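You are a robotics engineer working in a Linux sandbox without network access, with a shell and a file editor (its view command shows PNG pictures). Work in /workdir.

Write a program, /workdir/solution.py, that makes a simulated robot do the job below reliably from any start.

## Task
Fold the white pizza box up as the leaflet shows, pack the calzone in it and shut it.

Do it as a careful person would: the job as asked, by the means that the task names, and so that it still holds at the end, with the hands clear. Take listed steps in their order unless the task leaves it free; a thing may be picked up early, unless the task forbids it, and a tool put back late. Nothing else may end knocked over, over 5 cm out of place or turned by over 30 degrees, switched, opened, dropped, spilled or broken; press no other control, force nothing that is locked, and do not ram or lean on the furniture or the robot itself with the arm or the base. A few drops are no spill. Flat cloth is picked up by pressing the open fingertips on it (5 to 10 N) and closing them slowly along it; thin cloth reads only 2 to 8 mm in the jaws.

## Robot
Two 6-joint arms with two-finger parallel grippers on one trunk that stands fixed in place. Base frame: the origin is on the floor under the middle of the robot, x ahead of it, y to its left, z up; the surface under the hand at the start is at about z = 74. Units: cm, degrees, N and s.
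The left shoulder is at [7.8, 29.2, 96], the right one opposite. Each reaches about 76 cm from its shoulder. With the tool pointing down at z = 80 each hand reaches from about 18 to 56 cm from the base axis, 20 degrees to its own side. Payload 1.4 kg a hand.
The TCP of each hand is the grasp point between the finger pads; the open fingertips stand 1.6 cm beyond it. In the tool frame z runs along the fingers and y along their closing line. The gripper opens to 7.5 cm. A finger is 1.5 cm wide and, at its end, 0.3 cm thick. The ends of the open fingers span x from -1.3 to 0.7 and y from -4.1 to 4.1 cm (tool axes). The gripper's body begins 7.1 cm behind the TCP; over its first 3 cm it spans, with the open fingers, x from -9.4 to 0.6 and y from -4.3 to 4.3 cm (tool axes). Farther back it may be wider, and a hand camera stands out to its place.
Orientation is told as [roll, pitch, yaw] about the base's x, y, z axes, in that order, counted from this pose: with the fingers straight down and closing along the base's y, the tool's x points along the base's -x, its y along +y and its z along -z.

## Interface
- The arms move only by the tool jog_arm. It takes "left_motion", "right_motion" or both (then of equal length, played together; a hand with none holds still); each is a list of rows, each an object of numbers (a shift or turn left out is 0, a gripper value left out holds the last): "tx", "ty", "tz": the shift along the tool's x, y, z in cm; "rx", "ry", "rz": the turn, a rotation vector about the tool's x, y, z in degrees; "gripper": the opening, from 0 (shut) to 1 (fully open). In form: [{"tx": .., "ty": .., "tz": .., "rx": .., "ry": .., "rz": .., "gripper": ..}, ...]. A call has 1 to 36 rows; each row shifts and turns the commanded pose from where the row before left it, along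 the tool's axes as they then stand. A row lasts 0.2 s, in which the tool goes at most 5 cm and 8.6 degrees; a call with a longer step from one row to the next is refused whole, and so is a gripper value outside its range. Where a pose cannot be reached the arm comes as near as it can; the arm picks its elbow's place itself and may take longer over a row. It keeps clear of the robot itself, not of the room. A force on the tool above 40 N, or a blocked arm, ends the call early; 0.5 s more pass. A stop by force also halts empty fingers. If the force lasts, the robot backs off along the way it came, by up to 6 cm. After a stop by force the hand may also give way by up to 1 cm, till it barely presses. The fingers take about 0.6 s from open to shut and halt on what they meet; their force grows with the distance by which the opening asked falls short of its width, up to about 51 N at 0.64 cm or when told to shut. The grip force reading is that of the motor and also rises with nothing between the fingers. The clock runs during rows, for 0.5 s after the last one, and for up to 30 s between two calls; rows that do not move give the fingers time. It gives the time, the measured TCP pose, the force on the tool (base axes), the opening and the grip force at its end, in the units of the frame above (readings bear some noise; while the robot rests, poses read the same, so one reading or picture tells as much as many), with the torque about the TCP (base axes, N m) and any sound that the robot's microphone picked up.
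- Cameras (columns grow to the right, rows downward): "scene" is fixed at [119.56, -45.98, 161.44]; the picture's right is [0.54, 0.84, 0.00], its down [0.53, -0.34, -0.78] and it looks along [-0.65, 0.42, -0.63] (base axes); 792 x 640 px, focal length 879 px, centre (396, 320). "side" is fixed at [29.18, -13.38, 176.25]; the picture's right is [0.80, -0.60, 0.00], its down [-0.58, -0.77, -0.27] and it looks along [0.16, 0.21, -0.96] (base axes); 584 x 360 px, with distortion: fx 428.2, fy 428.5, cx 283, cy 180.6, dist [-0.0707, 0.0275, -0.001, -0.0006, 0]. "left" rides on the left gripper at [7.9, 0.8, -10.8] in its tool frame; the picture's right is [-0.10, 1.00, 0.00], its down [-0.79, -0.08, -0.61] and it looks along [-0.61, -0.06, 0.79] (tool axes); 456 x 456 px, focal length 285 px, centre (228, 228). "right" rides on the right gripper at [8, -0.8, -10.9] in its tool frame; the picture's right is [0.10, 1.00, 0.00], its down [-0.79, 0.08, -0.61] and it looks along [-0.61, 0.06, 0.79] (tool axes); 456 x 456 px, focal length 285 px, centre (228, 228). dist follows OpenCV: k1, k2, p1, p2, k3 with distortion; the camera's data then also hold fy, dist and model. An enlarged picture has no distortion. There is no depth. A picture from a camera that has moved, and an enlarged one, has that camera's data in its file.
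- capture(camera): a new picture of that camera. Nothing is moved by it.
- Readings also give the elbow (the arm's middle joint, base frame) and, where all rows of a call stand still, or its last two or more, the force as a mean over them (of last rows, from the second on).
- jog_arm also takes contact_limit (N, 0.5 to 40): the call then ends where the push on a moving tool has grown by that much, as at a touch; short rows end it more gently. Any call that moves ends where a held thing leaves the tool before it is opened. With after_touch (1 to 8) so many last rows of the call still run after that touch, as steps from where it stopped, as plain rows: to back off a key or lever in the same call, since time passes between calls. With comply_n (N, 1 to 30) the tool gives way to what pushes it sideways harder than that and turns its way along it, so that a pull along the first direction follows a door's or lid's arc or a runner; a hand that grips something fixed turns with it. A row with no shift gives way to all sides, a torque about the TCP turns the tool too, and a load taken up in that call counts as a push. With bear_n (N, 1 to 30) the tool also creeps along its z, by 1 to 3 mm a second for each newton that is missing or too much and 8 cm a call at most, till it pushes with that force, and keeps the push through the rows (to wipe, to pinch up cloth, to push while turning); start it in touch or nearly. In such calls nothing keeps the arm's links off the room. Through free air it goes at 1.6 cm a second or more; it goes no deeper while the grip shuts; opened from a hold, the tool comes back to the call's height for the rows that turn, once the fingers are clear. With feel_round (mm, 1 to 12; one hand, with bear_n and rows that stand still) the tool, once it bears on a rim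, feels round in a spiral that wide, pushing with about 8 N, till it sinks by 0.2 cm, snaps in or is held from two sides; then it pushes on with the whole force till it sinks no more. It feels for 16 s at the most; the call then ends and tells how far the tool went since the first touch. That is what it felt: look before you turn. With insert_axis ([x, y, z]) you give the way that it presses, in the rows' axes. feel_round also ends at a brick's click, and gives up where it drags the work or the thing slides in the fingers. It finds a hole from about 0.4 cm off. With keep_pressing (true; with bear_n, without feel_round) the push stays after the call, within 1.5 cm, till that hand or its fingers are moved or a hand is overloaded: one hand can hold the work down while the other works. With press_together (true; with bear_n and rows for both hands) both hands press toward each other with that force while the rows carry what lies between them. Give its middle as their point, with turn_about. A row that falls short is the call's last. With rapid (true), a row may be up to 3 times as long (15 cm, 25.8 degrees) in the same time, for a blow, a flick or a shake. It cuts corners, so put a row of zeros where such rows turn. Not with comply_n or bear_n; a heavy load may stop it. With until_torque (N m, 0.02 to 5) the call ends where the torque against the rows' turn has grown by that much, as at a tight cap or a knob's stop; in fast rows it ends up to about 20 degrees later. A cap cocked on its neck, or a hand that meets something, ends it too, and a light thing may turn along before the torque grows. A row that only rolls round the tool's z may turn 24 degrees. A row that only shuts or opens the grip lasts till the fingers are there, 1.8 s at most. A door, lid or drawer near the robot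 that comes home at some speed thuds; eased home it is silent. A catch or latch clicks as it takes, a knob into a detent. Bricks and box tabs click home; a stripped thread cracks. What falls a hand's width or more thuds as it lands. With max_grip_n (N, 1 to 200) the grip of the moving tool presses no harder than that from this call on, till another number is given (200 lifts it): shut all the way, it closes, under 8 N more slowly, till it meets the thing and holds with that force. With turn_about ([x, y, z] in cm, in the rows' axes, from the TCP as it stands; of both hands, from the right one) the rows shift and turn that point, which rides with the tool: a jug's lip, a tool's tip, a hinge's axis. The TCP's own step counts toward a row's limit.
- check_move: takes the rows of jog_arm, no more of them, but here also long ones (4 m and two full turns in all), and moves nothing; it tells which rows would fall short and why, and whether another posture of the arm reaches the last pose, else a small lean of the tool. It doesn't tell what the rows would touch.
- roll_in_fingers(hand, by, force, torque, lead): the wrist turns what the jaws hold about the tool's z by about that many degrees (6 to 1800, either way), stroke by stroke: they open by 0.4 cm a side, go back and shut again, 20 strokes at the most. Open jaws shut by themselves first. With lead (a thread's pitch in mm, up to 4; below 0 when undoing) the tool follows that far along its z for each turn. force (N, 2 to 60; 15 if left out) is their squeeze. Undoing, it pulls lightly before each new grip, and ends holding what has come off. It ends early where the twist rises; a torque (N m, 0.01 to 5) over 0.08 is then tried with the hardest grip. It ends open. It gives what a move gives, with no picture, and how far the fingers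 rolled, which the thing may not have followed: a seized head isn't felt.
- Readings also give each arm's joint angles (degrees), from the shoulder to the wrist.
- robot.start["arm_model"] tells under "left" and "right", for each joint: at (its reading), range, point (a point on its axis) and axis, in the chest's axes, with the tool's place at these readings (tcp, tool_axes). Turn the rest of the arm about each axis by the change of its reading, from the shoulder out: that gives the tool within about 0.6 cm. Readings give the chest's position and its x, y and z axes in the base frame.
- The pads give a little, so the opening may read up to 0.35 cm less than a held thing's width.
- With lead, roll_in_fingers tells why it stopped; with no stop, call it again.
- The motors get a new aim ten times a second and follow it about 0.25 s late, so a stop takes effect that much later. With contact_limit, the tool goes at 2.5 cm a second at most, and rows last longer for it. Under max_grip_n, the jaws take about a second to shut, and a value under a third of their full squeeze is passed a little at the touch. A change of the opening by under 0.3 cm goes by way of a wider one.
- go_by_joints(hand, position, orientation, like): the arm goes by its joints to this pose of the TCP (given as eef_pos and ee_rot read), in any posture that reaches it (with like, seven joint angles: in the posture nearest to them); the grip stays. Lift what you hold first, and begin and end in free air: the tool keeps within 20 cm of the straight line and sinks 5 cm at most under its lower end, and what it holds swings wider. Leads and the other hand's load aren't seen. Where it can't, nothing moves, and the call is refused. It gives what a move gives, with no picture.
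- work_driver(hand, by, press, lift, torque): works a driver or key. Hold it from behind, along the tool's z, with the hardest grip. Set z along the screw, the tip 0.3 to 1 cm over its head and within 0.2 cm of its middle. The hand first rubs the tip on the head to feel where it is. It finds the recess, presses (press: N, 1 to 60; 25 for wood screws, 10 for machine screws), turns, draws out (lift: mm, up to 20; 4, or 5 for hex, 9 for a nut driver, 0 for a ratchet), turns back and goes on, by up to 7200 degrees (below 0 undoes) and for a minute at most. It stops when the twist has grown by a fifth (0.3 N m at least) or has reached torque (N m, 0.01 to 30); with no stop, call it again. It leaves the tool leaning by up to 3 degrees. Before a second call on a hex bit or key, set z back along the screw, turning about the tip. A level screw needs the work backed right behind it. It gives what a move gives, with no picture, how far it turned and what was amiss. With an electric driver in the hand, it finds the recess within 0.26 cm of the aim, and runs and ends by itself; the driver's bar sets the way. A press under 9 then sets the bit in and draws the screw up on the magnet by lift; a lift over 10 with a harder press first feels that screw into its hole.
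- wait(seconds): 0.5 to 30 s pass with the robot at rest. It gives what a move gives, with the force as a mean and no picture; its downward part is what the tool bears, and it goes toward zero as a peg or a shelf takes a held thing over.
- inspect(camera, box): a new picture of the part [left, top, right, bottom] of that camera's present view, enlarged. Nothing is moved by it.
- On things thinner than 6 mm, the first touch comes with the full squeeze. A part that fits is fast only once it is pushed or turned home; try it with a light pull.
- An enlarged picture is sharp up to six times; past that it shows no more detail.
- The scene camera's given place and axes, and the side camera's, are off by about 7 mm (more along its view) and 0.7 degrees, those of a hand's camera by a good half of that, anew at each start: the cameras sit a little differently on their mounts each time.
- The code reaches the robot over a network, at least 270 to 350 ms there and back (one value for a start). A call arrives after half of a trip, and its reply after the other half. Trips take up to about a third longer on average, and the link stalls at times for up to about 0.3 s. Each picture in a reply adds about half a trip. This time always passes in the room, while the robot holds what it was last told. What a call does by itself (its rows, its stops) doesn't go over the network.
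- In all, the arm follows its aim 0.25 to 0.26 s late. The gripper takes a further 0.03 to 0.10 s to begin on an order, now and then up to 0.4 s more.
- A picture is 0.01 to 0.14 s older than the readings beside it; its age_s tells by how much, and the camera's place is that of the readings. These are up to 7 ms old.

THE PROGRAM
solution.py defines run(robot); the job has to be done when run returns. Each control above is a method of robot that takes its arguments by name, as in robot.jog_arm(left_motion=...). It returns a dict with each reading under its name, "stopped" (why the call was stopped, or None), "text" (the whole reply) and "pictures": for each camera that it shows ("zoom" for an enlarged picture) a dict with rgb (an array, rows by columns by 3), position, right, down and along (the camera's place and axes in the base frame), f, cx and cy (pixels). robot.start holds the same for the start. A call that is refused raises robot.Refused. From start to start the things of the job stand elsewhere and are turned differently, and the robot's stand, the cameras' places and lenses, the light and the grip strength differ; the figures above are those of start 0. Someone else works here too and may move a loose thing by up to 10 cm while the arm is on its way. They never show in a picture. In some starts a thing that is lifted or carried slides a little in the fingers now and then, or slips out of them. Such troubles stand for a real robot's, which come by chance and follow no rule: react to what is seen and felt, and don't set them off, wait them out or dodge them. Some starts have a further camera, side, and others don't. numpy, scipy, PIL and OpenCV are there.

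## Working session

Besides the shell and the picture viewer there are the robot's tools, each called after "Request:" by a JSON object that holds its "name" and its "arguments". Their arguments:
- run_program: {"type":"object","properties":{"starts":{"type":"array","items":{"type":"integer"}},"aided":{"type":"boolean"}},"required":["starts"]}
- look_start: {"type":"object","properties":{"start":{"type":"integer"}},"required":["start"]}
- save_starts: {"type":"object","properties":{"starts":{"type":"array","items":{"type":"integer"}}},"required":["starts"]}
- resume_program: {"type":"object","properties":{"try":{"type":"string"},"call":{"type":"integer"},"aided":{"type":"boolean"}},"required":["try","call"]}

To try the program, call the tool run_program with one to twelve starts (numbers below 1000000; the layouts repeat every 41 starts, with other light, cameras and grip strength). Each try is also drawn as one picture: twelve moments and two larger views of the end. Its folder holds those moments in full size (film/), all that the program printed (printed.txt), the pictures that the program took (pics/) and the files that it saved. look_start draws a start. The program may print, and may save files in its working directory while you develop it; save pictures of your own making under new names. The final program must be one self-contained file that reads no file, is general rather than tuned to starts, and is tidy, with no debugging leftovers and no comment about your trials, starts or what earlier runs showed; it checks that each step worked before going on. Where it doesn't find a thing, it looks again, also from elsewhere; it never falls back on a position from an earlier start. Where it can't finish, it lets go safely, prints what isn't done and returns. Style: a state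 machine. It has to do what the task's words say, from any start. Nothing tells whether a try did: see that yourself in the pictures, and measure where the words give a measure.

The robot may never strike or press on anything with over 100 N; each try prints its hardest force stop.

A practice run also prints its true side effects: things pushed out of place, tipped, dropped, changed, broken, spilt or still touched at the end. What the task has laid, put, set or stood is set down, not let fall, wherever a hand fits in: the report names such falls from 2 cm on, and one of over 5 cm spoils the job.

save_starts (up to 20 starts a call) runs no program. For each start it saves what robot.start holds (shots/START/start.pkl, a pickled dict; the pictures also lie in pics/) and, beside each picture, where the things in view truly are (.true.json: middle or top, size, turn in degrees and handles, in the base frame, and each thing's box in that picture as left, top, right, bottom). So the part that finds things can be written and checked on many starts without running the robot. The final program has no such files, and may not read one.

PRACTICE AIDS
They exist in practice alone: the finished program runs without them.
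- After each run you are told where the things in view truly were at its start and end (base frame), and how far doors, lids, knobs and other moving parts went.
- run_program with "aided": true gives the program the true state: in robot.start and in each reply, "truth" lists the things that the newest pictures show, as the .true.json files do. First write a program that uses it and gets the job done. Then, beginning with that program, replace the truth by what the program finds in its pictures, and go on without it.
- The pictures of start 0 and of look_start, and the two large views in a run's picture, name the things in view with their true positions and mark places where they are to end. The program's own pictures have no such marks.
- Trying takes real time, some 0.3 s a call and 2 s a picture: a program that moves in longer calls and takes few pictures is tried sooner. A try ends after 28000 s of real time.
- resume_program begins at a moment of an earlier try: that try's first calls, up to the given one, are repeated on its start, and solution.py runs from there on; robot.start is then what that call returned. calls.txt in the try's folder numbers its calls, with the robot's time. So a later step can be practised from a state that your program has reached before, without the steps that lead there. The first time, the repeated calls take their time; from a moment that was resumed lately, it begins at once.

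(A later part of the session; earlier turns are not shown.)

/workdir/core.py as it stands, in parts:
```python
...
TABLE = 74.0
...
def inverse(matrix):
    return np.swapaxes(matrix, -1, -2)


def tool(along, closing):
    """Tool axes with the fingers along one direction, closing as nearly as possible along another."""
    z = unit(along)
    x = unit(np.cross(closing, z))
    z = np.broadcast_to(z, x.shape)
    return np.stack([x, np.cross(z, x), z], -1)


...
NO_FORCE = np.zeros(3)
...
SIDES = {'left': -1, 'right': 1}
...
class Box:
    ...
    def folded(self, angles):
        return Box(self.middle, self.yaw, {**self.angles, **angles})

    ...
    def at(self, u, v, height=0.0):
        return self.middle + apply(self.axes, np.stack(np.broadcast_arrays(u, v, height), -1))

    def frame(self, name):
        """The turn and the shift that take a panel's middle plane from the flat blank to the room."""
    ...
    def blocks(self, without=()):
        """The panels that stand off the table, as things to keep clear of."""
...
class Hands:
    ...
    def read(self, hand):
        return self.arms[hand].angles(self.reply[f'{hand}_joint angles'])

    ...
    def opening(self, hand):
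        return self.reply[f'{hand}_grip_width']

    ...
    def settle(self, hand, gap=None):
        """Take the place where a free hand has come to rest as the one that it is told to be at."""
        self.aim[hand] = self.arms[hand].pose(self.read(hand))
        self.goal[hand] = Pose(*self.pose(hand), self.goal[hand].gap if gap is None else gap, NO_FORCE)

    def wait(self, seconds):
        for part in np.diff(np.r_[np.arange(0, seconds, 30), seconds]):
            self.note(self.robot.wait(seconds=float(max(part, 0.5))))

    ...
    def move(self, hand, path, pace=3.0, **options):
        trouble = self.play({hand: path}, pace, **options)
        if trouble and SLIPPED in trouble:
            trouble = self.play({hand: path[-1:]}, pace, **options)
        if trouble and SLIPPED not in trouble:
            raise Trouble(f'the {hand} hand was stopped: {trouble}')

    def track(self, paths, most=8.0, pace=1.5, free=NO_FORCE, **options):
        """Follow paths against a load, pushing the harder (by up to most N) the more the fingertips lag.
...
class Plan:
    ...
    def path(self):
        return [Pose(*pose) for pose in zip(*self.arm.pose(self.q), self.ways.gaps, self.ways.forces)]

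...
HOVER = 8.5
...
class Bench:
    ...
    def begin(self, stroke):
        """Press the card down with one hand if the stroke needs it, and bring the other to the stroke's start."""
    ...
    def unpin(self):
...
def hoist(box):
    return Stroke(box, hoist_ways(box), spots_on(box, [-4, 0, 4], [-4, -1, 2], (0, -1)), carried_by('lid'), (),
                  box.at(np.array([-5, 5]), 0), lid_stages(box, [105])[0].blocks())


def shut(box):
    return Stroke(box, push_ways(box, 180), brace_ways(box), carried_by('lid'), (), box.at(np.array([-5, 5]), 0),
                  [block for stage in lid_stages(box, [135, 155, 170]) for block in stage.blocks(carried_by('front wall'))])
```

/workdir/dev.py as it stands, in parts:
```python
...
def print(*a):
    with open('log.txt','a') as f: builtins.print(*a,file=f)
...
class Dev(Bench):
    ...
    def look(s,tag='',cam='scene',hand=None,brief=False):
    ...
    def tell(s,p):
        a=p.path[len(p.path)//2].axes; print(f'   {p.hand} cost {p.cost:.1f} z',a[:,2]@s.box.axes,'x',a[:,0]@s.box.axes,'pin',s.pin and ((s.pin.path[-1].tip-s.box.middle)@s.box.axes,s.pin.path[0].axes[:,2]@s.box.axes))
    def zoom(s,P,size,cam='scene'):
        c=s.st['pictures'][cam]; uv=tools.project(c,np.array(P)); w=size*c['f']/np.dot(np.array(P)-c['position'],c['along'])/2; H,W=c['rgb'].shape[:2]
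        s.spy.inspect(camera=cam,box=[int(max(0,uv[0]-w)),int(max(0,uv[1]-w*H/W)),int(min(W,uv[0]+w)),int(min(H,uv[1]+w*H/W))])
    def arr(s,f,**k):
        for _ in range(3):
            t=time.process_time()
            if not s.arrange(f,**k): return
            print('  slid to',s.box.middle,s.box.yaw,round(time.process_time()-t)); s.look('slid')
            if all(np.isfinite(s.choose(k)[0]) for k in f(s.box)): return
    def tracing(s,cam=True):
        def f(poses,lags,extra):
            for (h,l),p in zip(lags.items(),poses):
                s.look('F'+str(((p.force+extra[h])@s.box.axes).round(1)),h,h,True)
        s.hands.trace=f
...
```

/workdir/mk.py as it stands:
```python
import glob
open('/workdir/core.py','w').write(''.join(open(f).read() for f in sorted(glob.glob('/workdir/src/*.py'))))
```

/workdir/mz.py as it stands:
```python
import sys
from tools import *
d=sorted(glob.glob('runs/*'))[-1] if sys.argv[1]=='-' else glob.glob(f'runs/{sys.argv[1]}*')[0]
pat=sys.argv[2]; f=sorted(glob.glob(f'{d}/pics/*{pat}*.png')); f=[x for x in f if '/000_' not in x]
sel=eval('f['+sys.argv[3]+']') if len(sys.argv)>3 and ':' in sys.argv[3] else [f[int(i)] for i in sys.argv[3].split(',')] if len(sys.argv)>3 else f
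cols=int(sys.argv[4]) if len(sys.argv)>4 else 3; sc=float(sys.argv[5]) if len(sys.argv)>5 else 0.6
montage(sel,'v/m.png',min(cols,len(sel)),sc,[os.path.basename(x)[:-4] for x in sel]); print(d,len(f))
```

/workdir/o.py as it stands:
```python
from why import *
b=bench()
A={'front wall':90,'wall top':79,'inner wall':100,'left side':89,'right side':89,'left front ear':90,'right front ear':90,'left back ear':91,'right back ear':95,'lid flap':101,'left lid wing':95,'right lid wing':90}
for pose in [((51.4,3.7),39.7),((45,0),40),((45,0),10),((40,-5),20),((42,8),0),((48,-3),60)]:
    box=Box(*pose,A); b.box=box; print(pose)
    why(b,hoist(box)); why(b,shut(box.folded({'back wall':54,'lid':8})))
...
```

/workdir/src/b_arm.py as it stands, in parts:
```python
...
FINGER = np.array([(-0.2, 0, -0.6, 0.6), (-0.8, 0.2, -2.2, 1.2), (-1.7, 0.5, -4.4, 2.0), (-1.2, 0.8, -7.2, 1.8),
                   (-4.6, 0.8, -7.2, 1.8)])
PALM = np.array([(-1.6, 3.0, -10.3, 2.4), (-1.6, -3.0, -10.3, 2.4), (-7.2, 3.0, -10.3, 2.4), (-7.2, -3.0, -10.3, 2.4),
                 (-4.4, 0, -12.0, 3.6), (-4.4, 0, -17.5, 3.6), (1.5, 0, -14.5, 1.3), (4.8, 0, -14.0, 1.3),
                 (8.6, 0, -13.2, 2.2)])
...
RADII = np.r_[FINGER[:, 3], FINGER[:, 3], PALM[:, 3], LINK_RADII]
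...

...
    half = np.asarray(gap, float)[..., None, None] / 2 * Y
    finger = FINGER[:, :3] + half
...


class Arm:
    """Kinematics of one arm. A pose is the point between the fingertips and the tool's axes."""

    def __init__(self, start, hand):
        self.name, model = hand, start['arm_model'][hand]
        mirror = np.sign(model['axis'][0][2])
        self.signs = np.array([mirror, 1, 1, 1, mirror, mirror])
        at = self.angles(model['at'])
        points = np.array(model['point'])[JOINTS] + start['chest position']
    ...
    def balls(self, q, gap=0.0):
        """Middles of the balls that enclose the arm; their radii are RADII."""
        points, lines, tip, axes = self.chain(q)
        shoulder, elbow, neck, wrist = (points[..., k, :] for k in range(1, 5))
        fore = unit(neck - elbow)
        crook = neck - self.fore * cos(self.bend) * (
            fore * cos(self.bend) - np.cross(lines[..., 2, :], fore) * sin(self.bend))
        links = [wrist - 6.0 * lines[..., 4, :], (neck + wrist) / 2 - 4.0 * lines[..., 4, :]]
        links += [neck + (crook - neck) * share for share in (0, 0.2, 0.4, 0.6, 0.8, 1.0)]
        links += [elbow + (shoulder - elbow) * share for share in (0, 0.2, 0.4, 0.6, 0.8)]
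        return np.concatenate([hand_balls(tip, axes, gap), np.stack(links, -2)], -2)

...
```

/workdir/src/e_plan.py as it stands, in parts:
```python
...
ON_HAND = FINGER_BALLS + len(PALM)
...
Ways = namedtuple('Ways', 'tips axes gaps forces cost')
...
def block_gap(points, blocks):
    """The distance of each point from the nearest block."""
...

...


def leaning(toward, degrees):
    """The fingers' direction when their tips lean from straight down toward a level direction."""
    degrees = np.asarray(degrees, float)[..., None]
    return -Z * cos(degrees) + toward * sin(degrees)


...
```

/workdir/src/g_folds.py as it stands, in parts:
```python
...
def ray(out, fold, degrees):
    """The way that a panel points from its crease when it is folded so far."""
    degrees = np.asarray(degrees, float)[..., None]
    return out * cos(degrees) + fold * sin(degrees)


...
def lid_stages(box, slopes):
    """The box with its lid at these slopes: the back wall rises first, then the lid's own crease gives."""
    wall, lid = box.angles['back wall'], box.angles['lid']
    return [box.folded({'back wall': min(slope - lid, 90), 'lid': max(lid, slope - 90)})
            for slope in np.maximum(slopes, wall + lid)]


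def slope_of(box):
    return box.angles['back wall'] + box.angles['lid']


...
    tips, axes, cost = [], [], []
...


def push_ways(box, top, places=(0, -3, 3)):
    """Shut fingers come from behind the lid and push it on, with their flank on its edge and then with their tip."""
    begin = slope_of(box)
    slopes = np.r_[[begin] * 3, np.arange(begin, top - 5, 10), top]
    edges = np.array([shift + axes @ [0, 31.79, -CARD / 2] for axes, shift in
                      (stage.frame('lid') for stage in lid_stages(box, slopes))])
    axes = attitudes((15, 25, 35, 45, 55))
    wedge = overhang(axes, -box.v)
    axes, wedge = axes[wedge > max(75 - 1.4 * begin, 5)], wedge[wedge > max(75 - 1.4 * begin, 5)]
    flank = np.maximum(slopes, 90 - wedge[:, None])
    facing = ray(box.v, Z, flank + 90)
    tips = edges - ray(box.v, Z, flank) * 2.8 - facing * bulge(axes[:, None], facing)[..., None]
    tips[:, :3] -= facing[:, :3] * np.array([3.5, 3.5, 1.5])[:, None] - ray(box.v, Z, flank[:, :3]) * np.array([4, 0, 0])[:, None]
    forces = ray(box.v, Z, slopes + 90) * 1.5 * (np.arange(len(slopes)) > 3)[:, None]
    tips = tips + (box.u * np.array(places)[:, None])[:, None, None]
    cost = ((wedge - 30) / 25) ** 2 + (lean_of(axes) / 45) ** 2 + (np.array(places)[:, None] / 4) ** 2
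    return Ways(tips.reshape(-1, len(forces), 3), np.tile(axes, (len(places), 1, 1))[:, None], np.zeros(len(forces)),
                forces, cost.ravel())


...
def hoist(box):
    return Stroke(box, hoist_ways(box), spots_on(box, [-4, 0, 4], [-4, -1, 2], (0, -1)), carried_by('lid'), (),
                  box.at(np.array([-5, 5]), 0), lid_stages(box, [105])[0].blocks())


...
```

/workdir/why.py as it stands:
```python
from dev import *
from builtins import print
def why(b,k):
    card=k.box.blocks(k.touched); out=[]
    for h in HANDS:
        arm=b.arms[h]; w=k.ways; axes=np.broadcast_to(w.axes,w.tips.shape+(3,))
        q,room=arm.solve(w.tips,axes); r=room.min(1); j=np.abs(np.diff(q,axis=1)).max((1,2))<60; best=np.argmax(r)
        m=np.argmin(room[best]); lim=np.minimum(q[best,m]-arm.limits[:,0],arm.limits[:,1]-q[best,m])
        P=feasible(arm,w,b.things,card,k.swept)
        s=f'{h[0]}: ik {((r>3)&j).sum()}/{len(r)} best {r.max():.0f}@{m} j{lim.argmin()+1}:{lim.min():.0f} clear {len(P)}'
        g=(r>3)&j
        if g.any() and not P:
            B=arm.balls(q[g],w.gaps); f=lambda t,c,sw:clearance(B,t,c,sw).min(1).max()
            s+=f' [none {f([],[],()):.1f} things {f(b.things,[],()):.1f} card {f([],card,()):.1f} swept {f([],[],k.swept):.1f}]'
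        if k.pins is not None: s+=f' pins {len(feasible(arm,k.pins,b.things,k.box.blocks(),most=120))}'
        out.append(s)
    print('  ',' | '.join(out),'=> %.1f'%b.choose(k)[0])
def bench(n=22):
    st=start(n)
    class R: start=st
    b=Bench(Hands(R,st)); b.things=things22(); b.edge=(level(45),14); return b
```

Request:
{"name": "resume_program", "arguments": {"try": "062_start22", "call": 610, "aided": true}}

```text
start 22: the program ran to its end; ended at 1442 s after 67 calls; force stops 0; side effects: none; picture: runs/063_start22/film.png
truly, at the start (base frame, cm): white pizza box middle [38.5, 2.6, 74.1], turned 48.0 degrees; calzone middle [62.6, -18.0, 76.7], turned -144.0 degrees; white pizza box inside top [38.4, 2.7, 74.3], turned 48.0 degrees; white pizza box back wall middle [29.8, 10.5, 74.1], turned to -0.0 degrees (shut 90.0, open 0.0); white pizza box right back ear middle [37.4, 18.9, 74.1], turned to 0.0 degrees (shut 90.0, open 0.0); white pizza box lid middle [21.4, 18.1, 74.1], turned to 0.0 degrees (shut 90.0, open 0.0); white pizza box right lid wing middle [28.1, 26.0, 74.1], turned to 0.0 degrees (shut 90.0, open 0.0); white pizza box left back ear middle [22.2, 2.1, 74.1], turned to 0.0 degrees (shut 90.0, open 0.0); white pizza box right side middle [46.1, 11.0, 74.1], turned to 0.0 degrees (shut 90.0, open 0.0); white pizza box left lid wing middle [14.2, 10.7, 74.1], turned to 0.0 degrees (shut 90.0, open 0.0); white pizza box left side middle [30.9, -5.8, 74.1], turned to 0.0 degrees (shut 90.0, open 0.0); white pizza box left front ear middle [39.6, -13.7, 74.1], turned to -0.0 degrees (shut 90.0, open 0.0); white pizza box lid flap middle [13.4, 25.4, 74.1], turned to 0.0 degrees (shut 90.0, open 0.0); white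 pizza box front wall middle [47.3, -5.4, 74.1], turned to -0.0 degrees (shut 90.0, open 0.0); white pizza box right front ear middle [54.8, 3.1, 74.1], turned to -0.0 degrees (shut 90.0, open 0.0); white pizza box wall top middle [49.5, -7.4, 74.1], turned to -0.0 degrees (shut 90.0, open 0.0)
truly, at the end (base frame, cm): white pizza box middle [48.6, 1.0, 74.1], turned 47.0 degrees; calzone middle [62.6, -18.0, 76.7], turned -144.0 degrees; white pizza box inside top [48.5, 1.1, 74.3], turned 47.0 degrees; white pizza box wall top middle [55.1, -5.0, 79.5], turned to 78.7 degrees (shut 90.0, open 0.0); white pizza box inner wall middle [54.8, -4.7, 77.0], turned to 100.4 degrees (shut 90.0, open 0.0); white pizza box front wall middle [55.3, -5.2, 76.8], turned to 89.6 degrees (shut 90.0, open 0.0); white pizza box left front ear middle [51.2, -9.2, 76.9], turned to 89.6 degrees (shut 90.0, open 0.0); white pizza box left side middle [42.7, -5.3, 76.8], turned to 88.9 degrees (shut 90.0, open 0.0); white pizza box right side middle [54.6, 7.4, 76.8], turned to 89.0 degrees (shut 90.0, open 0.0); white pizza box left back ear middle [38.3, 2.8, 76.9], turned to 90.9 degrees (shut 90.0, open 0.0); white pizza box right back ear middle [46.3, 11.1, 76.9], turned to 94.8 degrees (shut 90.0, open 0.0); white pizza box back wall middle [40.0, 9.1, 74.1], turned to 0.0 degrees (shut 90.0, open 0.0); serving board middle [62.6, -17.9, 74.6], turned 126.0 degrees; white pizza box lid middle [31.7, 16.8, 74.1], turned to -0.0 degrees (shut 90.0, open 0.0); white pizza box left lid wing middle [26.0, 11.2, 76.2], turned to 95.2 degrees (shut 90.0, open 0.0); white pizza box right lid wing middle [37.0, 23.0, 76.2], turned to 90.4 degrees (shut 90.0, open 0.0)
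truly, parts that move: white pizza box back wall turns from 90 (shut) to 0 (open) degrees: -0 at the start, -0.3 to 0.2 on the way, 0 at the end; white pizza box right back ear turns from 90 (shut) to 0 (open) degrees: 0 at the start, 0 to 95.3 on the way, 94.8 at the end; white pizza box lid turns from 90 (shut) to 0 (open) degrees: 0 at the start, -0.2 to 1.1 on the way, -0 at the end; white pizza box right lid wing turns from 90 (shut) to 0 (open) degrees: 0 at the start, 0 to 151.4 on the way, 90.4 at the end; white pizza box left back ear turns from 90 (shut) to 0 (open) degrees: 0 at the start, 0 to 91.4 on the way, 90.9 at the end; white pizza box right side turns from 90 (shut) to 0 (open) degrees: 0 at the start, 0 to 89 on the way, 89 at the end; white pizza box left lid wing turns from 90 (shut) to 0 (open) degrees: 0 at the start, 0 to 158.9 on the way, 95.2 at the end; white pizza box left side turns from 90 (shut) to 0 (open) degrees: 0 at the start, 0 to 89 on the way, 88.9 at the end
```

```bash
cd /workdir && ./lg; python3 mz.py - zoom : 2 0.7
```

```text
/workdir/runs/063_start22
#611 t1327   box(51.4,3.7,39.7,0) fw=90 wt=79 iw=100 lf=101 ls=89 llw=95 lbe=91 rs=89 rlw=61
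  slid to [48.4  0.7 74. ] 47.68545433005522 3
#616 t1342 slid  box(48.5,0.9,47.2,0) fw=90 wt=79 iw=100 lf=101 ls=89 llw=95 lbe=91 rs=89 rlw=62
   left cost 0.8 z [-0.31 -0.29 -0.91] x [-0.22  0.95 -0.23] pin (array([-1.3 , 24.5 ,  0.52]), array([ 0.25,  0.23, -0.94]))
#636 t1374 top l tip(5.5 27.3 1.8) goal(5.2 27.5 1.7) F(2 -0 4) g0.0 box(48.5,0.9,47.2,0) fw=90 wt=79 iw=100 lf=101 ls=89 llw=95 lbe=91 rs=89 rlw=151
#638 t1386 held l tip(5.5 27.3 1.8) goal(5.2 27.4 1.7) F(3 0 4) g0.0 box(48.5,1.0,47.2,0) fw=90 wt=79 iw=100 lf=101 ls=89 llw=95 lbe=91 rs=89 rlw=151
#640 t1389 swept  box(48.5,1.0,47.2,0) fw=90 wt=79 iw=100 lf=101 ls=89 llw=95 lbe=91 rs=89 rlw=90
   left cost 0.9 z [-0.12 -0.4  -0.91] x [-0.95 -0.22  0.23] pin (array([-0.  , -4.  ,  0.81]), array([ 0.64, -0.02, -0.77]))
#646 t1404 at start  box(48.5,1.0,47.2,0) fw=90 wt=79 iw=100 lf=101 ls=89 llw=95 lbe=91 rs=89 rlw=90
#650  tip [ 3.8 30.1  3.7] lag [-1.   1.9 -0.9] l=1 lf=124 
#652  tip [ 3.9 29.1  7.3] lag [-1.1  2.1 -0.9] l=-0 lf=101 
#654  tip [ 3.8 27.9 10.6] lag [-1.   2.  -0.9] rfe=90 
#656  tip [ 3.6 26.4 13.3] lag [-0.9  1.8 -0.5]  
#658  tip [ 3.6 24.5 15.8] lag [-0.8  1.5 -0.2]  
#660  tip [ 3.5 22.3 17.8] lag [-0.7  1.   0.3]  
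#662  tip [ 3.5 19.8 19.1] lag [-0.7  0.6  0.9]  
#664  tip [ 3.3 16.9 20.1] lag [-0.5  0.2  1.5]  
#666  tip [ 3.4 14.  20.5] lag [-0.5 -0.4  2.1]  
#668  tip [ 3.3 11.  20.2] lag [-0.4 -0.9  2.9]  
#670  tip [ 3.3  7.7 19.3] lag [-0.3 -1.7  3.6]  
#674 t1438 hoisted  box(48.6,1.0,46.8,0) fw=90 wt=79 iw=100 lf=101 ls=89 llw=95 lfe=90 lbe=91 rs=89 rlw=90 rfe=90
#676 t1441 free  box(48.6,1.0,47.0,0) fw=90 wt=79 iw=100 lf=101 ls=89 llw=95 lfe=90 lbe=91 rs=89 rlw=90 rfe=90
TROUBLE there is no place for the box where the arms reach it
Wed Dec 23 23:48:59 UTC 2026
runs/063_start22 2
```

```bash
cd /workdir && python3 - <<'E'
s=open('src/b_arm.py').read()
s=s.replace('''        half = np.asarray(gap, float)[..., None, None] / 2 * Y
        finger = FINGER[:, :3] + half
        local = np.concatenate([finger, finger * [1, -1, 1], PALM[:, :3] + 0 * half], -2)
''','')
s=s.replace("np.concatenate([tip[..., None, :] + local @ inverse(axes), np.stack(links, -2)], -2)","np.concatenate([hand_balls(tip, axes, gap), np.stack(links, -2)], -2)")
s=s.replace('''class Arm:''','''def hand_balls(tip, axes, gap):
    half = np.asarray(gap, float)[..., None, None] / 2 * Y
    finger = FINGER[:, :3] + half
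    return tip[..., None, :] + np.concatenate([finger, finger * [1, -1, 1], PALM[:, :3] + 0 * half], -2) @ inverse(axes)


class Arm:''')
open('src/b_arm.py','w').write(s)
s=open('src/e_plan.py').read()
s=s.replace('''def leaning(''','''def clear_of(ways, cards, spare=0.3):
    """Those of the ways on which the hand stays clear of the card, which is given as blocks for each moment."""
    axes = np.broadcast_to(ways.axes, ways.tips.shape + (3,))
    balls = hand_balls(ways.tips, axes, ways.gaps)
    room = np.min([(block_gap(balls[:, k], card) - RADII[:ON_HAND]).min(-1) for k, card in enumerate(cards)], 0)
    good = room > spare
    return ways._replace(tips=ways.tips[good], axes=axes[good], cost=(ways.cost + np.maximum(1.3 - room, 0) ** 2)[good])


def leaning(''')
open('src/e_plan.py','w').write(s)
s=open('src/g_folds.py').read()
a=s.index("def hoist_ways("); b=s.index("def push_ways(")
s=s[:a]+'''def hoist_ways(box, top=88):
    """The jaws take a standing wing and lift the lid by it; the wing turns between the pads."""
    slopes = np.maximum(np.r_[0, 0, 0, np.linspace(0, top, 10)[1:], top, top], slope_of(box))
    stages = lid_stages(box, slopes)
    gaps = np.r_[3, 3, [0] * 10, 2.5, 2.5]
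    tips, axes, cost = [], [], []
    for side, far, first, last, flip in itertools.product(SIDES, (23, 25.5), range(-30, 31, 15), range(15, 61, 15), (1, -1)):
        frames = [stage.frame(f'{side} lid wing') for stage in stages]
        poses = np.array([tool(leaning(box.v, lean), normal[:, 2] * flip) for lean, (normal, _) in
                          zip(np.interp(slopes, (0, top), (first, last)), frames)])
        way = np.array([shift + normal @ [10.2 * SIDES[side], far, 0] for normal, shift in frames])
        way[0] += Z * (HOVER - 1)
        way[-1] -= poses[-1][:, 2] * 4
        tips.append(way)
        axes.append(poses)
        cost.append((first / 35) ** 2 + (last / 60) ** 2)
    ways = Ways(np.array(tips), np.array(axes), gaps, np.zeros((len(slopes), 3)), np.array(cost))
    return clear_of(ways, [stage.blocks(['left lid wing', 'right lid wing']) for stage in stages], 0)


'''+s[b:]
open('src/g_folds.py','w').write(s)
E
python3 mk.py; cat >> o.py <<'E'
w=hoist_ways(box); print(len(w.cost),np.sort(w.cost)[:20])
E
python3 o.py
```

```text
((51.4, 3.7), 39.7)
   l: ik 0/68 best -92@13 j4:-33 clear 0 pins 89 | r: ik 0/68 best -9@13 j4:-9 clear 0 pins 56 => inf
   l: ik 115/399 best 31@15 j5:61 clear 40 pins 0 | r: ik 3/399 best 21@0 j5:52 clear 3 pins 5 => 2.0
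((45, 0), 40)
   l: ik 0/68 best -74@13 j4:-33 clear 0 pins 120 | r: ik 12/68 best 13@0 j6:13 clear 12 pins 120 => inf
   l: ik 120/402 best 31@1 j3:31 clear 40 pins 0 | r: ik 8/402 best 29@0 j5:47 clear 7 pins 23 => 1.5
((45, 0), 10)
   l: ik 0/68 best -32@13 j4:-32 clear 0 pins 120 | r: ik 0/68 best 0@0 j4:33 clear 0 pins 120 => inf
   l: ik 117/402 best 38@0 j5:38 clear 40 pins 0 | r: ik 0/402 best -66@0 j3:12 clear 0 pins 62 => 1.0
((40, -5), 20)
   l: ik 0/68 best -55@13 j4:-33 clear 0 pins 120 | r: ik 2/68 best 26@0 j4:53 clear 2 pins 120 => inf
   l: ik 115/402 best 34@1 j3:34 clear 40 pins 0 | r: ik 1/402 best 5@0 j4:22 clear 0 [none -0.5 things -0.5 card -0.5 swept -0.5] pins 70 => 1.3
((42, 8), 0)
   l: ik 0/68 best -1@13 j4:-1 clear 0 pins 120 | r: ik 0/68 best -38@0 j6:-38 clear 0 pins 120 => inf
   l: ik 90/450 best 42@4 j3:42 clear 40 pins 11 | r: ik 0/450 best -210@0 j4:-15 clear 0 pins 65 => 1.4
((48, -3), 60)
   l: ik 0/68 best -117@13 j4:-32 clear 0 pins 100 | r: ik 0/68 best -15@13 j4:-15 clear 0 pins 120 => inf
   l: ik 164/450 best 27@15 j6:41 clear 40 pins 0 | r: ik 71/450 best 42@0 j5:52 clear 40 pins 0 => inf
68 [0.25 0.25 0.43 0.43 0.43 0.43 0.56 0.56 0.56 0.56 0.75 0.75 0.75 0.75 0.75 0.75 0.75 0.75 0.93 0.98]
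```

```bash
cd /workdir && python3 - <<'E'
s=open('src/g_folds.py').read()
s=s.replace("def hoist_ways(box, top=88):","def hoist_ways(box, top=58):")
s=s.replace("np.linspace(0, top, 10)[1:]","np.linspace(0, top, 7)[1:]").replace("np.r_[3, 3, [0] * 10, 2.5, 2.5]","np.r_[3, 3, [0] * 7, 2.5, 2.5]")
s=s.replace("(23, 25.5), range(-30, 31, 15), range(15, 61, 15)","(21.5, 24), range(-40, 21, 15), range(-20, 31, 10)")
s=s.replace("lid_stages(box, [105])[0].blocks()","lid_stages(box, [65])[0].blocks()")
open('src/g_folds.py','w').write(s)
E
python3 mk.py; sed -i "s/'back wall':54,'lid':8/'back wall':34/" o.py; python3 o.py
```

```text
((51.4, 3.7), 39.7)
   l: ik 35/102 best 30@10 j4:33 clear 34 pins 89 | r: ik 5/102 best 7@10 j4:10 clear 5 pins 56 => 1.4
   l: ik 11/90 best 22@18 j6:22 clear 8 pins 0 | r: ik 0/90 best -121@0 j4:-22 clear 0 pins 5 => 2.3
((45, 0), 40)
   l: ik 38/102 best 33@10 j4:35 clear 25 pins 120 | r: ik 26/102 best 21@0 j4:34 clear 19 pins 120 => 0.4
   l: ik 5/93 best 16@18 j6:16 clear 2 pins 0 | r: ik 0/93 best -71@0 j4:-21 clear 0 pins 23 => 2.1
((45, 0), 10)
   l: ik 35/102 best 32@10 j4:32 clear 33 pins 120 | r: ik 0/102 best -19@0 j6:-19 clear 0 pins 120 => 0.4
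   l: ik 22/93 best 37@16 j6:48 clear 1 pins 0 | r: ik 0/93 best -263@0 j4:-28 clear 0 pins 62 => 2.4
((40, -5), 20)
   l: ik 40/102 best 35@10 j4:35 clear 30 pins 120 | r: ik 2/102 best 22@0 j4:41 clear 2 pins 120 => 0.1
   l: ik 18/93 best 33@17 j6:46 clear 14 pins 0 | r: ik 0/93 best -141@0 j4:-15 clear 0 pins 70 => 1.3
((42, 8), 0)
   l: ik 65/102 best 30@10 j4:30 clear 40 pins 120 | r: ik 0/102 best -36@0 j6:-36 clear 0 pins 120 => 0.3
   l: ik 14/93 best 29@0 j4:29 clear 0 [none 7.5 things -4.9 card 3.0 swept 7.5] pins 11 | r: ik 0/93 best -422@0 j4:-26 clear 0 pins 65 => inf
((48, -3), 60)
   l: ik 30/102 best 26@10 j4:31 clear 19 pins 100 | r: ik 40/102 best 24@10 j4:24 clear 16 pins 120 => 0.4
   l: ik 1/93 best 6@1 j3:6 clear 0 [none -3.2 things -3.2 card -3.2 swept -3.2] pins 0 | r: ik 9/93 best 21@0 j4:31 clear 0 [none -3.0 things -3.0 card -3.0 swept -3.0] pins 0 => inf
102 [0.02 0.02 0.05 0.05 0.05 0.05 0.08 0.08 0.1  0.11 0.11 0.11 0.11 0.13 0.13 0.13 0.13 0.16 0.19 0.19]
```

```bash
cd /workdir && cat > solution.py <<'E'
import sys; sys.path.insert(0,'/workdir')
from dev import *
def run(robot):
    b=Dev(robot,base=676); H=b.hands
    try:
        b.arr(lambda box:[hoist(box),shut(box.folded({'back wall':34}))])
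        p=b.begin(hoist(b.box)); b.tell(p); h=p.hand; P=p.path; b.look('at start')
        H.move(h,P[1:2],2); H.move(h,P[2:3]*5,max_grip_n=14); b.look('gripped',h,h)
        for q in P[3:-2]:
            H.move(h,[q._replace(force=Z*2)],1.5); b.look('g%.2f'%H.opening(h),h,h,True)
        b.zoom(b.box.at(0,8,10),60); H.wait(5)
        H.move(h,[P[-2]]*4+[P[-1]],max_grip_n=200); H.settle(h); b.look('hoisted'); b.unpin(); b.look('free'); b.zoom(b.box.at(0,8,10),60)
        b.arr(lambda box:[shut(box)])
        p=b.begin(shut(b.box)); b.tell(p); h=p.hand; P=p.path; b.look('at start')
        H.move(h,P[1:2]); H.settle(h); H.move(h,P[2:4],1.0); b.tracing()
        H.track({h:P[4:]},6); b.zoom(b.box.at(0,0,5),40)
        H.move(h,[P[-1]._replace(force=-Z*10)]*3); b.look('pressed',h,h); H.wait(5)
        H.move(h,[P[-1]._replace(force=NO_FORCE,tip=P[-1].tip+Z*z) for z in (1,3,9)],1); H.settle(h); b.look('let go'); b.unpin(); H.wait(10); b.look('end'); b.zoom(b.box.at(0,0,5),40)
    except Trouble as e: print('TROUBLE',e)
E
```

```text
(no output)
```

Request:
{"name": "resume_program", "arguments": {"try": "063_start22", "call": 676, "aided": true}}

```text
start 22: the program ran to its end; ended at 1530 s after 34 calls; force stops 0; side effects: none; picture: runs/064_start22/film.png
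truly, at the start (base frame, cm): white pizza box middle [38.5, 2.6, 74.1], turned 48.0 degrees; calzone middle [62.6, -18.0, 76.7], turned -144.0 degrees; white pizza box inside top [38.4, 2.7, 74.3], turned 48.0 degrees; white pizza box back wall middle [29.8, 10.5, 74.1], turned to -0.0 degrees (shut 90.0, open 0.0); white pizza box right back ear middle [37.4, 18.9, 74.1], turned to 0.0 degrees (shut 90.0, open 0.0); white pizza box lid middle [21.4, 18.1, 74.1], turned to 0.0 degrees (shut 90.0, open 0.0); white pizza box right lid wing middle [28.1, 26.0, 74.1], turned to 0.0 degrees (shut 90.0, open 0.0); white pizza box left back ear middle [22.2, 2.1, 74.1], turned to 0.0 degrees (shut 90.0, open 0.0); white pizza box right side middle [46.1, 11.0, 74.1], turned to 0.0 degrees (shut 90.0, open 0.0); white pizza box left lid wing middle [14.2, 10.7, 74.1], turned to 0.0 degrees (shut 90.0, open 0.0); white pizza box left side middle [30.9, -5.8, 74.1], turned to 0.0 degrees (shut 90.0, open 0.0); white pizza box left front ear middle [39.6, -13.7, 74.1], turned to -0.0 degrees (shut 90.0, open 0.0); white pizza box lid flap middle [13.4, 25.4, 74.1], turned to 0.0 degrees (shut 90.0, open 0.0); white pizza box front wall middle [47.3, -5.4, 74.1], turned to -0.0 degrees (shut 90.0, open 0.0); white pizza box right front ear middle [54.8, 3.1, 74.1], turned to -0.0 degrees (shut 90.0, open 0.0); white pizza box wall top middle [49.5, -7.4, 74.1], turned to -0.0 degrees (shut 90.0, open 0.0)
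truly, at the end (base frame, cm): white pizza box middle [45.8, 0.9, 74.1], turned 30.0 degrees; calzone middle [62.6, -18.0, 76.7], turned -144.0 degrees; white pizza box inside top [45.7, 1.1, 74.3], turned 30.0 degrees; white pizza box wall top middle [50.3, -6.7, 79.5], turned to 78.6 degrees (shut 90.0, open 0.0); white pizza box inner wall middle [50.1, -6.4, 77.0], turned to 100.5 degrees (shut 90.0, open 0.0); white pizza box left side middle [38.3, -3.4, 76.8], turned to 88.7 degrees (shut 90.0, open 0.0); white pizza box front wall middle [50.4, -7.0, 76.8], turned to 89.6 degrees (shut 90.0, open 0.0); white pizza box left front ear middle [45.3, -9.6, 76.9], turned to 89.6 degrees (shut 90.0, open 0.0); white pizza box right side middle [53.4, 5.3, 76.8], turned to 88.9 degrees (shut 90.0, open 0.0); white pizza box left back ear middle [36.4, 5.6, 76.9], turned to 90.8 degrees (shut 90.0, open 0.0); white pizza box right back ear middle [46.5, 11.3, 76.9], turned to 94.8 degrees (shut 90.0, open 0.0); white pizza box left lid wing middle [27.5, 16.5, 79.5], turned to 93.3 degrees (shut 90.0, open 0.0); white pizza box back wall middle [39.9, 11.1, 74.9], turned to 15.4 degrees (shut 90.0, open 0.0); white pizza box lid middle [34.4, 20.6, 77.4], turned to -3.3 degrees (shut 90.0, open 0.0); white pizza box lid flap middle [30.6, 27.1, 81.2], turned to 101.0 degrees (shut 90.0, open 0.0); white pizza box right lid wing middle [41.5, 24.6, 79.5], turned to 90.3 degrees (shut 90.0, open 0.0)
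truly, parts that move: white pizza box back wall turns from 90 (shut) to 0 (open) degrees: -0 at the start, -0.2 to 54.7 on the way, 15.4 at the end; white pizza box right back ear turns from 90 (shut) to 0 (open) degrees: 0 at the start, 0 to 94.8 on the way, 94.8 at the end; white pizza box lid turns from 90 (shut) to 0 (open) degrees: 0 at the start, -4 to 1.1 on the way, -3.3 at the end; white pizza box right lid wing turns from 90 (shut) to 0 (open) degrees: 0 at the start, 0 to 151.4 on the way, 90.3 at the end; white pizza box left back ear turns from 90 (shut) to 0 (open) degrees: 0 at the start, 0 to 90.9 on the way, 90.8 at the end; white pizza box right side turns from 90 (shut) to 0 (open) degrees: 0 at the start, 0 to 89 on the way, 88.9 at the end; white pizza box left lid wing turns from 90 (shut) to 0 (open) degrees: 0 at the start, 0 to 95.3 on the way, 93.3 at the end; white pizza box left side turns from 90 (shut) to 0 (open) degrees: 0 at the start, 0 to 88.9 on the way, 88.7 at the end
```

```bash
cd /workdir && ./lg; python3 mz.py - zoom : 2 0.7
```

```text
/workdir/runs/064_start22
#677 t1441   box(48.6,1.0,47.0,0) fw=90 wt=79 iw=100 ls=89 llw=95 lfe=90 lbe=91 rs=89 rlw=90
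  slid to [45.6  1.  74. ] 30.99017224975492 43
#683 t1488 slid  box(45.8,0.9,30.5,0) fw=90 wt=79 iw=100 ls=89 llw=95 lfe=90 lbe=91 rs=89 rlw=90
   left cost 0.0 z [ 0.   -0.04 -1.  ] x [-0.05  1.   -0.04] pin (array([-0.  , -1.  ,  0.57]), array([ 0.33,  0.09, -0.94]))
#688 t1500 at start  box(45.8,0.9,30.5,0) fw=90 wt=79 iw=100 lf=101 ls=89 llw=95 lfe=90 lbe=91 rs=89 rlw=90
#691 t1506 gripped l tip(-8.5 24.1 1.9) goal(-8.2 23.9 2.1) F(0 -1 1) g0.27 box(45.8,0.9,29.9,0) fw=90 wt=79 iw=100 lf=101 ls=89 llw=90 lfe=90 lbe=91 rs=89 rlw=90
#693 g0.27 tip [-8.4 23.7  4. ] lag [ 0.1 -0.3  0.6] bw=10 l=-4 rfe=90 
#695 g0.27 tip [-8.4 22.8  6.2] lag [ 0.2 -0.4  0.7] bw=18 l=-2 
#697 g0.27 tip [-8.4 21.4  8.2] lag [ 0.2 -0.4  0.9] bw=27 llw=91 
#699 g0.27 tip [-8.3 19.9 10. ] lag [ 0.1 -0.4  1. ] bw=36 llw=92 
#701 g0.27 tip [-8.2 18.  11.5] lag [ 0.1 -0.5  1.1] bw=46 l=-2 llw=93 
#703 g0.27 tip [-8.2 16.1 12.6] lag [ 0.1 -0.8  1.2] bw=54 l=-3 
#707 t1526 hoisted  box(45.8,0.9,30.1,0) fw=90 wt=79 iw=100 bw=15 l=-3 lf=101 ls=89 llw=93 lfe=90 lbe=91 rs=89 rlw=90 rfe=90
#709 t1529 free  box(45.8,0.9,30.1,0) fw=90 wt=79 iw=100 bw=15 l=-3 lf=101 ls=89 llw=93 lfe=90 lbe=91 rs=89 rlw=90 rfe=90
TROUBLE there is no place for the box where the arms reach it
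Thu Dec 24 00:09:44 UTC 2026
runs/064_start22 2
```

View /workdir/v/m.png

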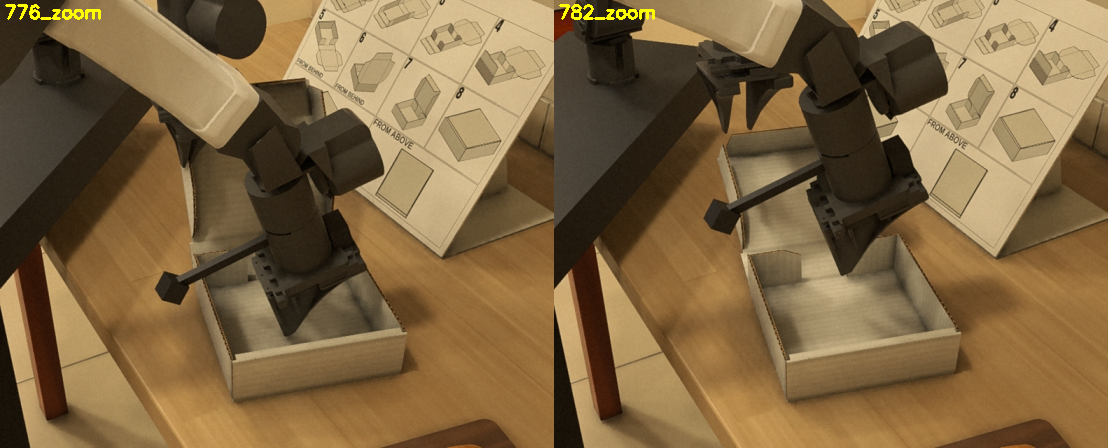

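```bash
cd /workdir && python3 - <<'E'
s=open('src/g_folds.py').read()
s=s.replace("axes[wedge > max(75 - 1.4 * begin, 5)], wedge[wedge > max(75 - 1.4 * begin, 5)]","axes[wedge > 10], wedge[wedge > 10]")
s=s.replace("    tips[:, :3] -= facing[:, :3] * np.array([3.5, 3.5, 1.5])[:, None] - ray(box.v, Z, flank[:, :3]) * np.array([4, 0, 0])[:, None]\n","    tips[:, :3] += box.v * np.array([3.5, 3, 1.2])[:, None] + Z * np.array([8, 0, 0])[:, None]\n")
s=s.replace("ray(box.v, Z, flank) * 2.8 -","ray(box.v, Z, flank) * np.minimum(edges[:, 2:] - TABLE - 1.2, 2.8) -")
open('src/g_folds.py','w').write(s)
E
python3 mk.py; sed -i "s/'back wall':34/'back wall':15/" o.py; python3 o.py; python3 - <<'E'
s=open('/workdir/solution.py').read()
a=s.index("        b.arr(lambda box:[hoist"); c=s.index("        b.arr(lambda box:[shut(box)])")
open('/workdir/solution.py','w').write((s[:a]+s[c:]).replace('676','709'))
E
```

```text
((51.4, 3.7), 39.7)
   l: ik 35/102 best 30@10 j4:33 clear 34 pins 89 | r: ik 5/102 best 7@10 j4:10 clear 5 pins 56 => 1.4
   l: ik 59/303 best 28@19 j6:55 clear 15 pins 0 | r: ik 0/303 best -44@0 j3:12 clear 0 pins 5 => 2.0
((45, 0), 40)
   l: ik 38/102 best 33@10 j4:35 clear 25 pins 120 | r: ik 26/102 best 21@0 j4:34 clear 19 pins 120 => 0.4
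   l: ik 39/306 best 25@19 j6:35 clear 6 pins 0 | r: ik 0/306 best -27@19 j6:-27 clear 0 pins 23 => 2.2
((45, 0), 10)
   l: ik 35/102 best 32@10 j4:32 clear 33 pins 120 | r: ik 0/102 best -19@0 j6:-19 clear 0 pins 120 => 0.4
   l: ik 83/306 best 37@18 j6:48 clear 8 pins 0 | r: ik 0/306 best -199@0 j4:-10 clear 0 pins 62 => 2.1
((40, -5), 20)
   l: ik 40/102 best 35@10 j4:35 clear 30 pins 120 | r: ik 2/102 best 22@0 j4:41 clear 2 pins 120 => 0.1
   l: ik 72/306 best 31@3 j3:31 clear 25 pins 0 | r: ik 0/306 best -70@0 j4:11 clear 0 pins 70 => 1.4
((42, 8), 0)
   l: ik 65/102 best 30@10 j4:30 clear 40 pins 120 | r: ik 0/102 best -36@0 j6:-36 clear 0 pins 120 => 0.3
   l: ik 59/318 best 39@0 j5:39 clear 0 [none 8.1 things -3.4 card 3.0 swept 8.1] pins 11 | r: ik 0/318 best -344@0 j4:-13 clear 0 pins 65 => inf
((48, -3), 60)
   l: ik 30/102 best 26@10 j4:31 clear 19 pins 100 | r: ik 40/102 best 24@10 j4:24 clear 16 pins 120 => 0.4
   l: ik 22/318 best 21@19 j6:23 clear 0 [none -5.3 things -5.3 card -5.3 swept -5.3] pins 0 | r: ik 46/318 best 39@0 j5:41 clear 0 [none -3.8 things -3.8 card -3.8 swept -3.8] pins 0 => inf
102 [0.02 0.02 0.05 0.05 0.05 0.05 0.08 0.08 0.1  0.11 0.11 0.11 0.11 0.13 0.13 0.13 0.13 0.16 0.19 0.19]
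```

Request:
{"name": "resume_program", "arguments": {"try": "064_start22", "call": 709, "aided": true}}

```text
start 22: the program ran to its end; ended at 1596 s after 63 calls; force stops 0; side effects: takeout box lid is still touched; takeout box flap is still touched; picture: runs/065_start22/film.png
truly, at the start (base frame, cm): white pizza box middle [38.5, 2.6, 74.1], turned 48.0 degrees; calzone middle [62.6, -18.0, 76.7], turned -144.0 degrees; white pizza box inside top [38.4, 2.7, 74.3], turned 48.0 degrees; white pizza box back wall middle [29.8, 10.5, 74.1], turned to -0.0 degrees (shut 90.0, open 0.0); white pizza box right back ear middle [37.4, 18.9, 74.1], turned to 0.0 degrees (shut 90.0, open 0.0); white pizza box lid middle [21.4, 18.1, 74.1], turned to 0.0 degrees (shut 90.0, open 0.0); white pizza box right lid wing middle [28.1, 26.0, 74.1], turned to 0.0 degrees (shut 90.0, open 0.0); white pizza box left back ear middle [22.2, 2.1, 74.1], turned to 0.0 degrees (shut 90.0, open 0.0); white pizza box right side middle [46.1, 11.0, 74.1], turned to 0.0 degrees (shut 90.0, open 0.0); white pizza box left lid wing middle [14.2, 10.7, 74.1], turned to 0.0 degrees (shut 90.0, open 0.0); white pizza box left side middle [30.9, -5.8, 74.1], turned to 0.0 degrees (shut 90.0, open 0.0); white pizza box left front ear middle [39.6, -13.7, 74.1], turned to -0.0 degrees (shut 90.0, open 0.0); white pizza box lid flap middle [13.4, 25.4, 74.1], turned to 0.0 degrees (shut 90.0, open 0.0); white pizza box front wall middle [47.3, -5.4, 74.1], turned to -0.0 degrees (shut 90.0, open 0.0); white pizza box right front ear middle [54.8, 3.1, 74.1], turned to -0.0 degrees (shut 90.0, open 0.0); white pizza box wall top middle [49.5, -7.4, 74.1], turned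 to -0.0 degrees (shut 90.0, open 0.0)
truly, at the end (base frame, cm): white pizza box middle [52.5, -3.4, 81.6], turned 6.0 degrees; calzone middle [62.6, -18.0, 76.7], turned -144.0 degrees; white pizza box inside top [52.5, -3.5, 81.8], turned 6.0 degrees; white pizza box wall top middle [53.4, -12.9, 77.4], turned to 77.7 degrees (shut 90.0, open 0.0); white pizza box front wall middle [53.2, -10.8, 75.6], turned to 89.6 degrees (shut 90.0, open 0.0); white pizza box inner wall middle [53.2, -10.6, 76.3], turned to 101.3 degrees (shut 90.0, open 0.0); white pizza box lid middle [53.2, -11.2, 92.9], turned to 27.8 degrees (shut 90.0, open 0.0); white pizza box left front ear middle [47.4, -11.2, 75.9], turned to 89.8 degrees (shut 90.0, open 0.0); white pizza box back wall middle [52.2, -0.5, 90.6], turned to 91.1 degrees (shut 90.0, open 0.0); white pizza box right front ear middle [58.9, -10.1, 75.9], turned to 89.7 degrees (shut 90.0, open 0.0); white pizza box left back ear middle [46.3, -1.8, 89.6], turned to 109.0 degrees (shut 90.0, open 0.0); white pizza box left lid wing middle [45.2, -12.6, 90.9], turned to 93.2 degrees (shut 90.0, open 0.0); white pizza box right back ear middle [58.2, -0.6, 89.6], turned to 109.2 degrees (shut 90.0, open 0.0); white pizza box right lid wing middle [61.4, -11.0, 90.9], turned to 90.3 degrees (shut 90.0, open 0.0); serving board middle [62.6, -17.9, 74.6], turned 126.0 degrees; white pizza box left side middle [44.0, -6.5, 83.1], turned to 88.6 degrees (shut 90.0, open 0.0)
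truly, parts that move: white pizza box back wall turns from 90 (shut) to 0 (open) degrees: -0 at the start, -0.1 to 91.7 on the way, 91.1 at the end; white pizza box right back ear turns from 90 (shut) to 0 (open) degrees: 0 at the start, 0 to 126.1 on the way, 109.2 at the end; white pizza box lid turns from 90 (shut) to 0 (open) degrees: 0 at the start, -4 to 27.8 on the way, 27.8 at the end; white pizza box right lid wing turns from 90 (shut) to 0 (open) degrees: 0 at the start, 0 to 90.4 on the way, 90.3 at the end; white pizza box left back ear turns from 90 (shut) to 0 (open) degrees: 0 at the start, 0 to 125.6 on the way, 109 at the end; white pizza box right side turns from 90 (shut) to 0 (open) degrees: 0 at the start, 0 to 89 on the way, 88.6 at the end; white pizza box left lid wing turns from 90 (shut) to 0 (open) degrees: 0 at the start, 0 to 95.2 on the way, 93.2 at the end; white pizza box left side turns from 90 (shut) to 0 (open) degrees: 0 at the start, 0 to 88.9 on the way, 88.6 at the end
```

```bash
cd /workdir && ./lg; python3 mz.py - zoom : 2 0.7
```

```text
/workdir/runs/065_start22
#710 t1529   box(45.8,0.9,30.1,0) fw=90 wt=79 iw=100 bw=15 l=-3 lf=101 ls=89 llw=93 lfe=90 lbe=91 rs=89 rlw=90
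   left cost 0.7 z [-0.   -0.57 -0.82] x [-0.82 -0.47  0.33] pin (array([ -0.  , -10.24,   3.6 ]), array([ 0.21,  0.37, -0.91]))
#715 t1543 at start  box(45.8,0.9,30.1,0) fw=90 wt=79 iw=100 bw=15 l=-3 lf=101 ls=89 llw=93 lfe=90 lbe=91 rs=89 rlw=90
#719 F[0.2 2.5 3.3] tip [-0.3 29.5  6. ] lag [ 0.3  0.5 -0.1] bw=24 l=-1 
#721 F[0.3 4.2 4. ] tip [-0.2 29.6  6.1] lag [ 0.1  0.3 -0.1]  
#723 F[0.2 3.5 3.6] tip [-0.1 28.2  9.5] lag [-0.1 -0.1  0. ] bw=31 l=2 rfe=90 
#725 F[0.3 2.5 2.6] tip [-0.1 26.1 12.7] lag [-0.  -0.  -0.1] bw=37 l=3 
#727 F[0.4 1.7 1.8] tip [-0.1 23.3 15.4] lag [ 0.  -0.  -0.1] bw=46 l=6 
#729 F[0.4 0.6 0.7] tip [-0.1 19.9 17.5] lag [-0.  -0.1 -0.1] bw=54 l=8 
#731 F[ 0.6 -0.4 -0. ] tip [-0.1 16.5 18.9] lag [ 0.1 -0.2  0. ] bw=60 tilt4
#733 F[ 0.6 -0.9 -0.6] tip [-0.1 13.  19.7] lag [ 0.1 -0.1 -0. ] bw=69 tilt5
#735 F[ 0.6 -1.3 -0.8] tip [-1.   9.4 19.9] lag [ 0.  -0.2  0.1] bw=60 l=6 tilt25
#737 F[ 0.7 -1.6 -1.1] tip [-0.8  7.  19.7] lag [ 0.  -0.1  0.1] bw=58 l=4 tilt39
#739 F[ 0.8 -2.1 -1.8] tip [-0.8  4.5 19.2] lag [ 0.1 -0.1 -0. ] bw=76 tilt40
#741 F[ 0.9 -2.9 -2.7] tip [-1.   2.5 18.2] lag [-0.  -0.1 -0.3] fw=90 bw=90 l=8 lfe=91 tilt42
#743 F[ 1.3 -4.6 -5.3] tip [-1.9  1.9 17.7] lag [-0.1  0.1 -1.3] l=11 lbe=96 rbe=96 tilt44
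#745 F[ 1.6 -4.5 -5.8] tip [-1.9  1.7 17.5] lag [-0.3  0.3 -1.1] l=15 lbe=100 rbe=101 tilt44
#747 F[ 1.4 -4.2 -6. ] tip [-2.   1.6 17.6] lag [-0.3  0.4 -1.2] lbe=106 rbe=106 tilt45
#749 F[ 0.9 -3.7 -6.5] tip [-2.   0.6 18. ] lag [-1.1  0.9 -3.5] l=18 lbe=114 rbe=115 tilt50
#751 F[ 0.8 -3.  -6.8] tip [-2.   0.3 18. ] lag [-1.2  1.  -3.5] l=20 lbe=115 rbe=116 tilt51
#753 F[ 0.6 -2.6 -6.9] tip [-2.   0.4 18. ] lag [-1.2  1.1 -3.4] l=23 tilt51
#755 F[ 1.  -2.8 -6.9] tip [-2.  -0.5 18.3] lag [-1.   1.4 -5.8] l=25 lbe=117 rbe=118 tilt56
  !! 756 ['the right forearm leant on something, up to 4 N']
#757 F[ 1.2 -2.8 -6.8] tip [-2.  -0.6 18.3] lag [-1.   1.5 -5.8]  tilt56
#759 F[ 1.2 -2.8 -6.8] tip [-1.9 -0.6 18.3] lag [-1.1  1.5 -5.8]  tilt56
  !! 760 ['the right forearm leant on something, up to 11 N']
#761 F[ 1.4 -3.  -6.7] tip [-2.  -1.  18.2] lag [-1.3  1.6 -8. ] fw=90 l=24 lfe=90 lbe=121 rbe=122 tilt58
  !! 762 ['the right forearm leant on something, up to 12 N']
#763 F[ 1.5 -2.9 -6.7] tip [-2.  -1.1 18.4] lag [-1.3  1.7 -8.1]  tilt58
  !! 764 ['the right forearm leant on something, up to 12 N']
#765 F[ 1.4 -2.9 -6.7] tip [-2.  -1.1 18.4] lag [-1.3  1.8 -8.1]  tilt58
  !! 766 ['the right forearm leant on something, up to 14 N']
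#767 F[ 1.3 -2.6 -6.8] tip [-2.1 -1.1 17.8] lag [-1.8  2.  -9.9] lbe=123 rbe=124 tilt58
  !! 768 ['the right forearm leant on something, up to 13 N']
#769 F[ 1.3 -2.5 -6.9] tip [-2.1 -1.2 17.8] lag [-1.8  2.1 -9.9]  tilt58
  !! 770 ['the right forearm leant on something, up to 13 N']
#771 F[ 1.3 -2.4 -6.9] tip [-2.1 -1.2 17.7] lag [-1.9  2.1 -9.8] lbe=126 rbe=126 tilt58
  !! 772 ['the right forearm leant on something, up to 25 N', 'stopped in row 2 (right hand): the arm was blocked (hand on something outside); the commanded pose is now the measured one']
TROUBLE a hand was stopped: stopped in row 2 (right hand): the arm was blocked (hand on something outside); the commanded pose is now the measured one
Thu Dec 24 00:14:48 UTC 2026Traceback (most recent call last):
  File "/workdir/mz.py", line 7, in <module>
    montage(sel,'v/m.png',min(cols,len(sel)),sc,[os.path.basename(x)[:-4] for x in sel]); print(d,len(f))
    ~~~~~~~^^^^^^^^^^^^^^^^^^^^^^^^^^^^^^^^^^^^^^^^^^^^^^^^^^^^^^^^^^^^^^^^^^^^^^^^^^^^^
  File "/workdir/tools.py", line 6, in montage
    h=max(i.shape[0] for i in ims); w=max(i.shape[1] for i in ims)
ValueError: max() iterable argument is empty
```

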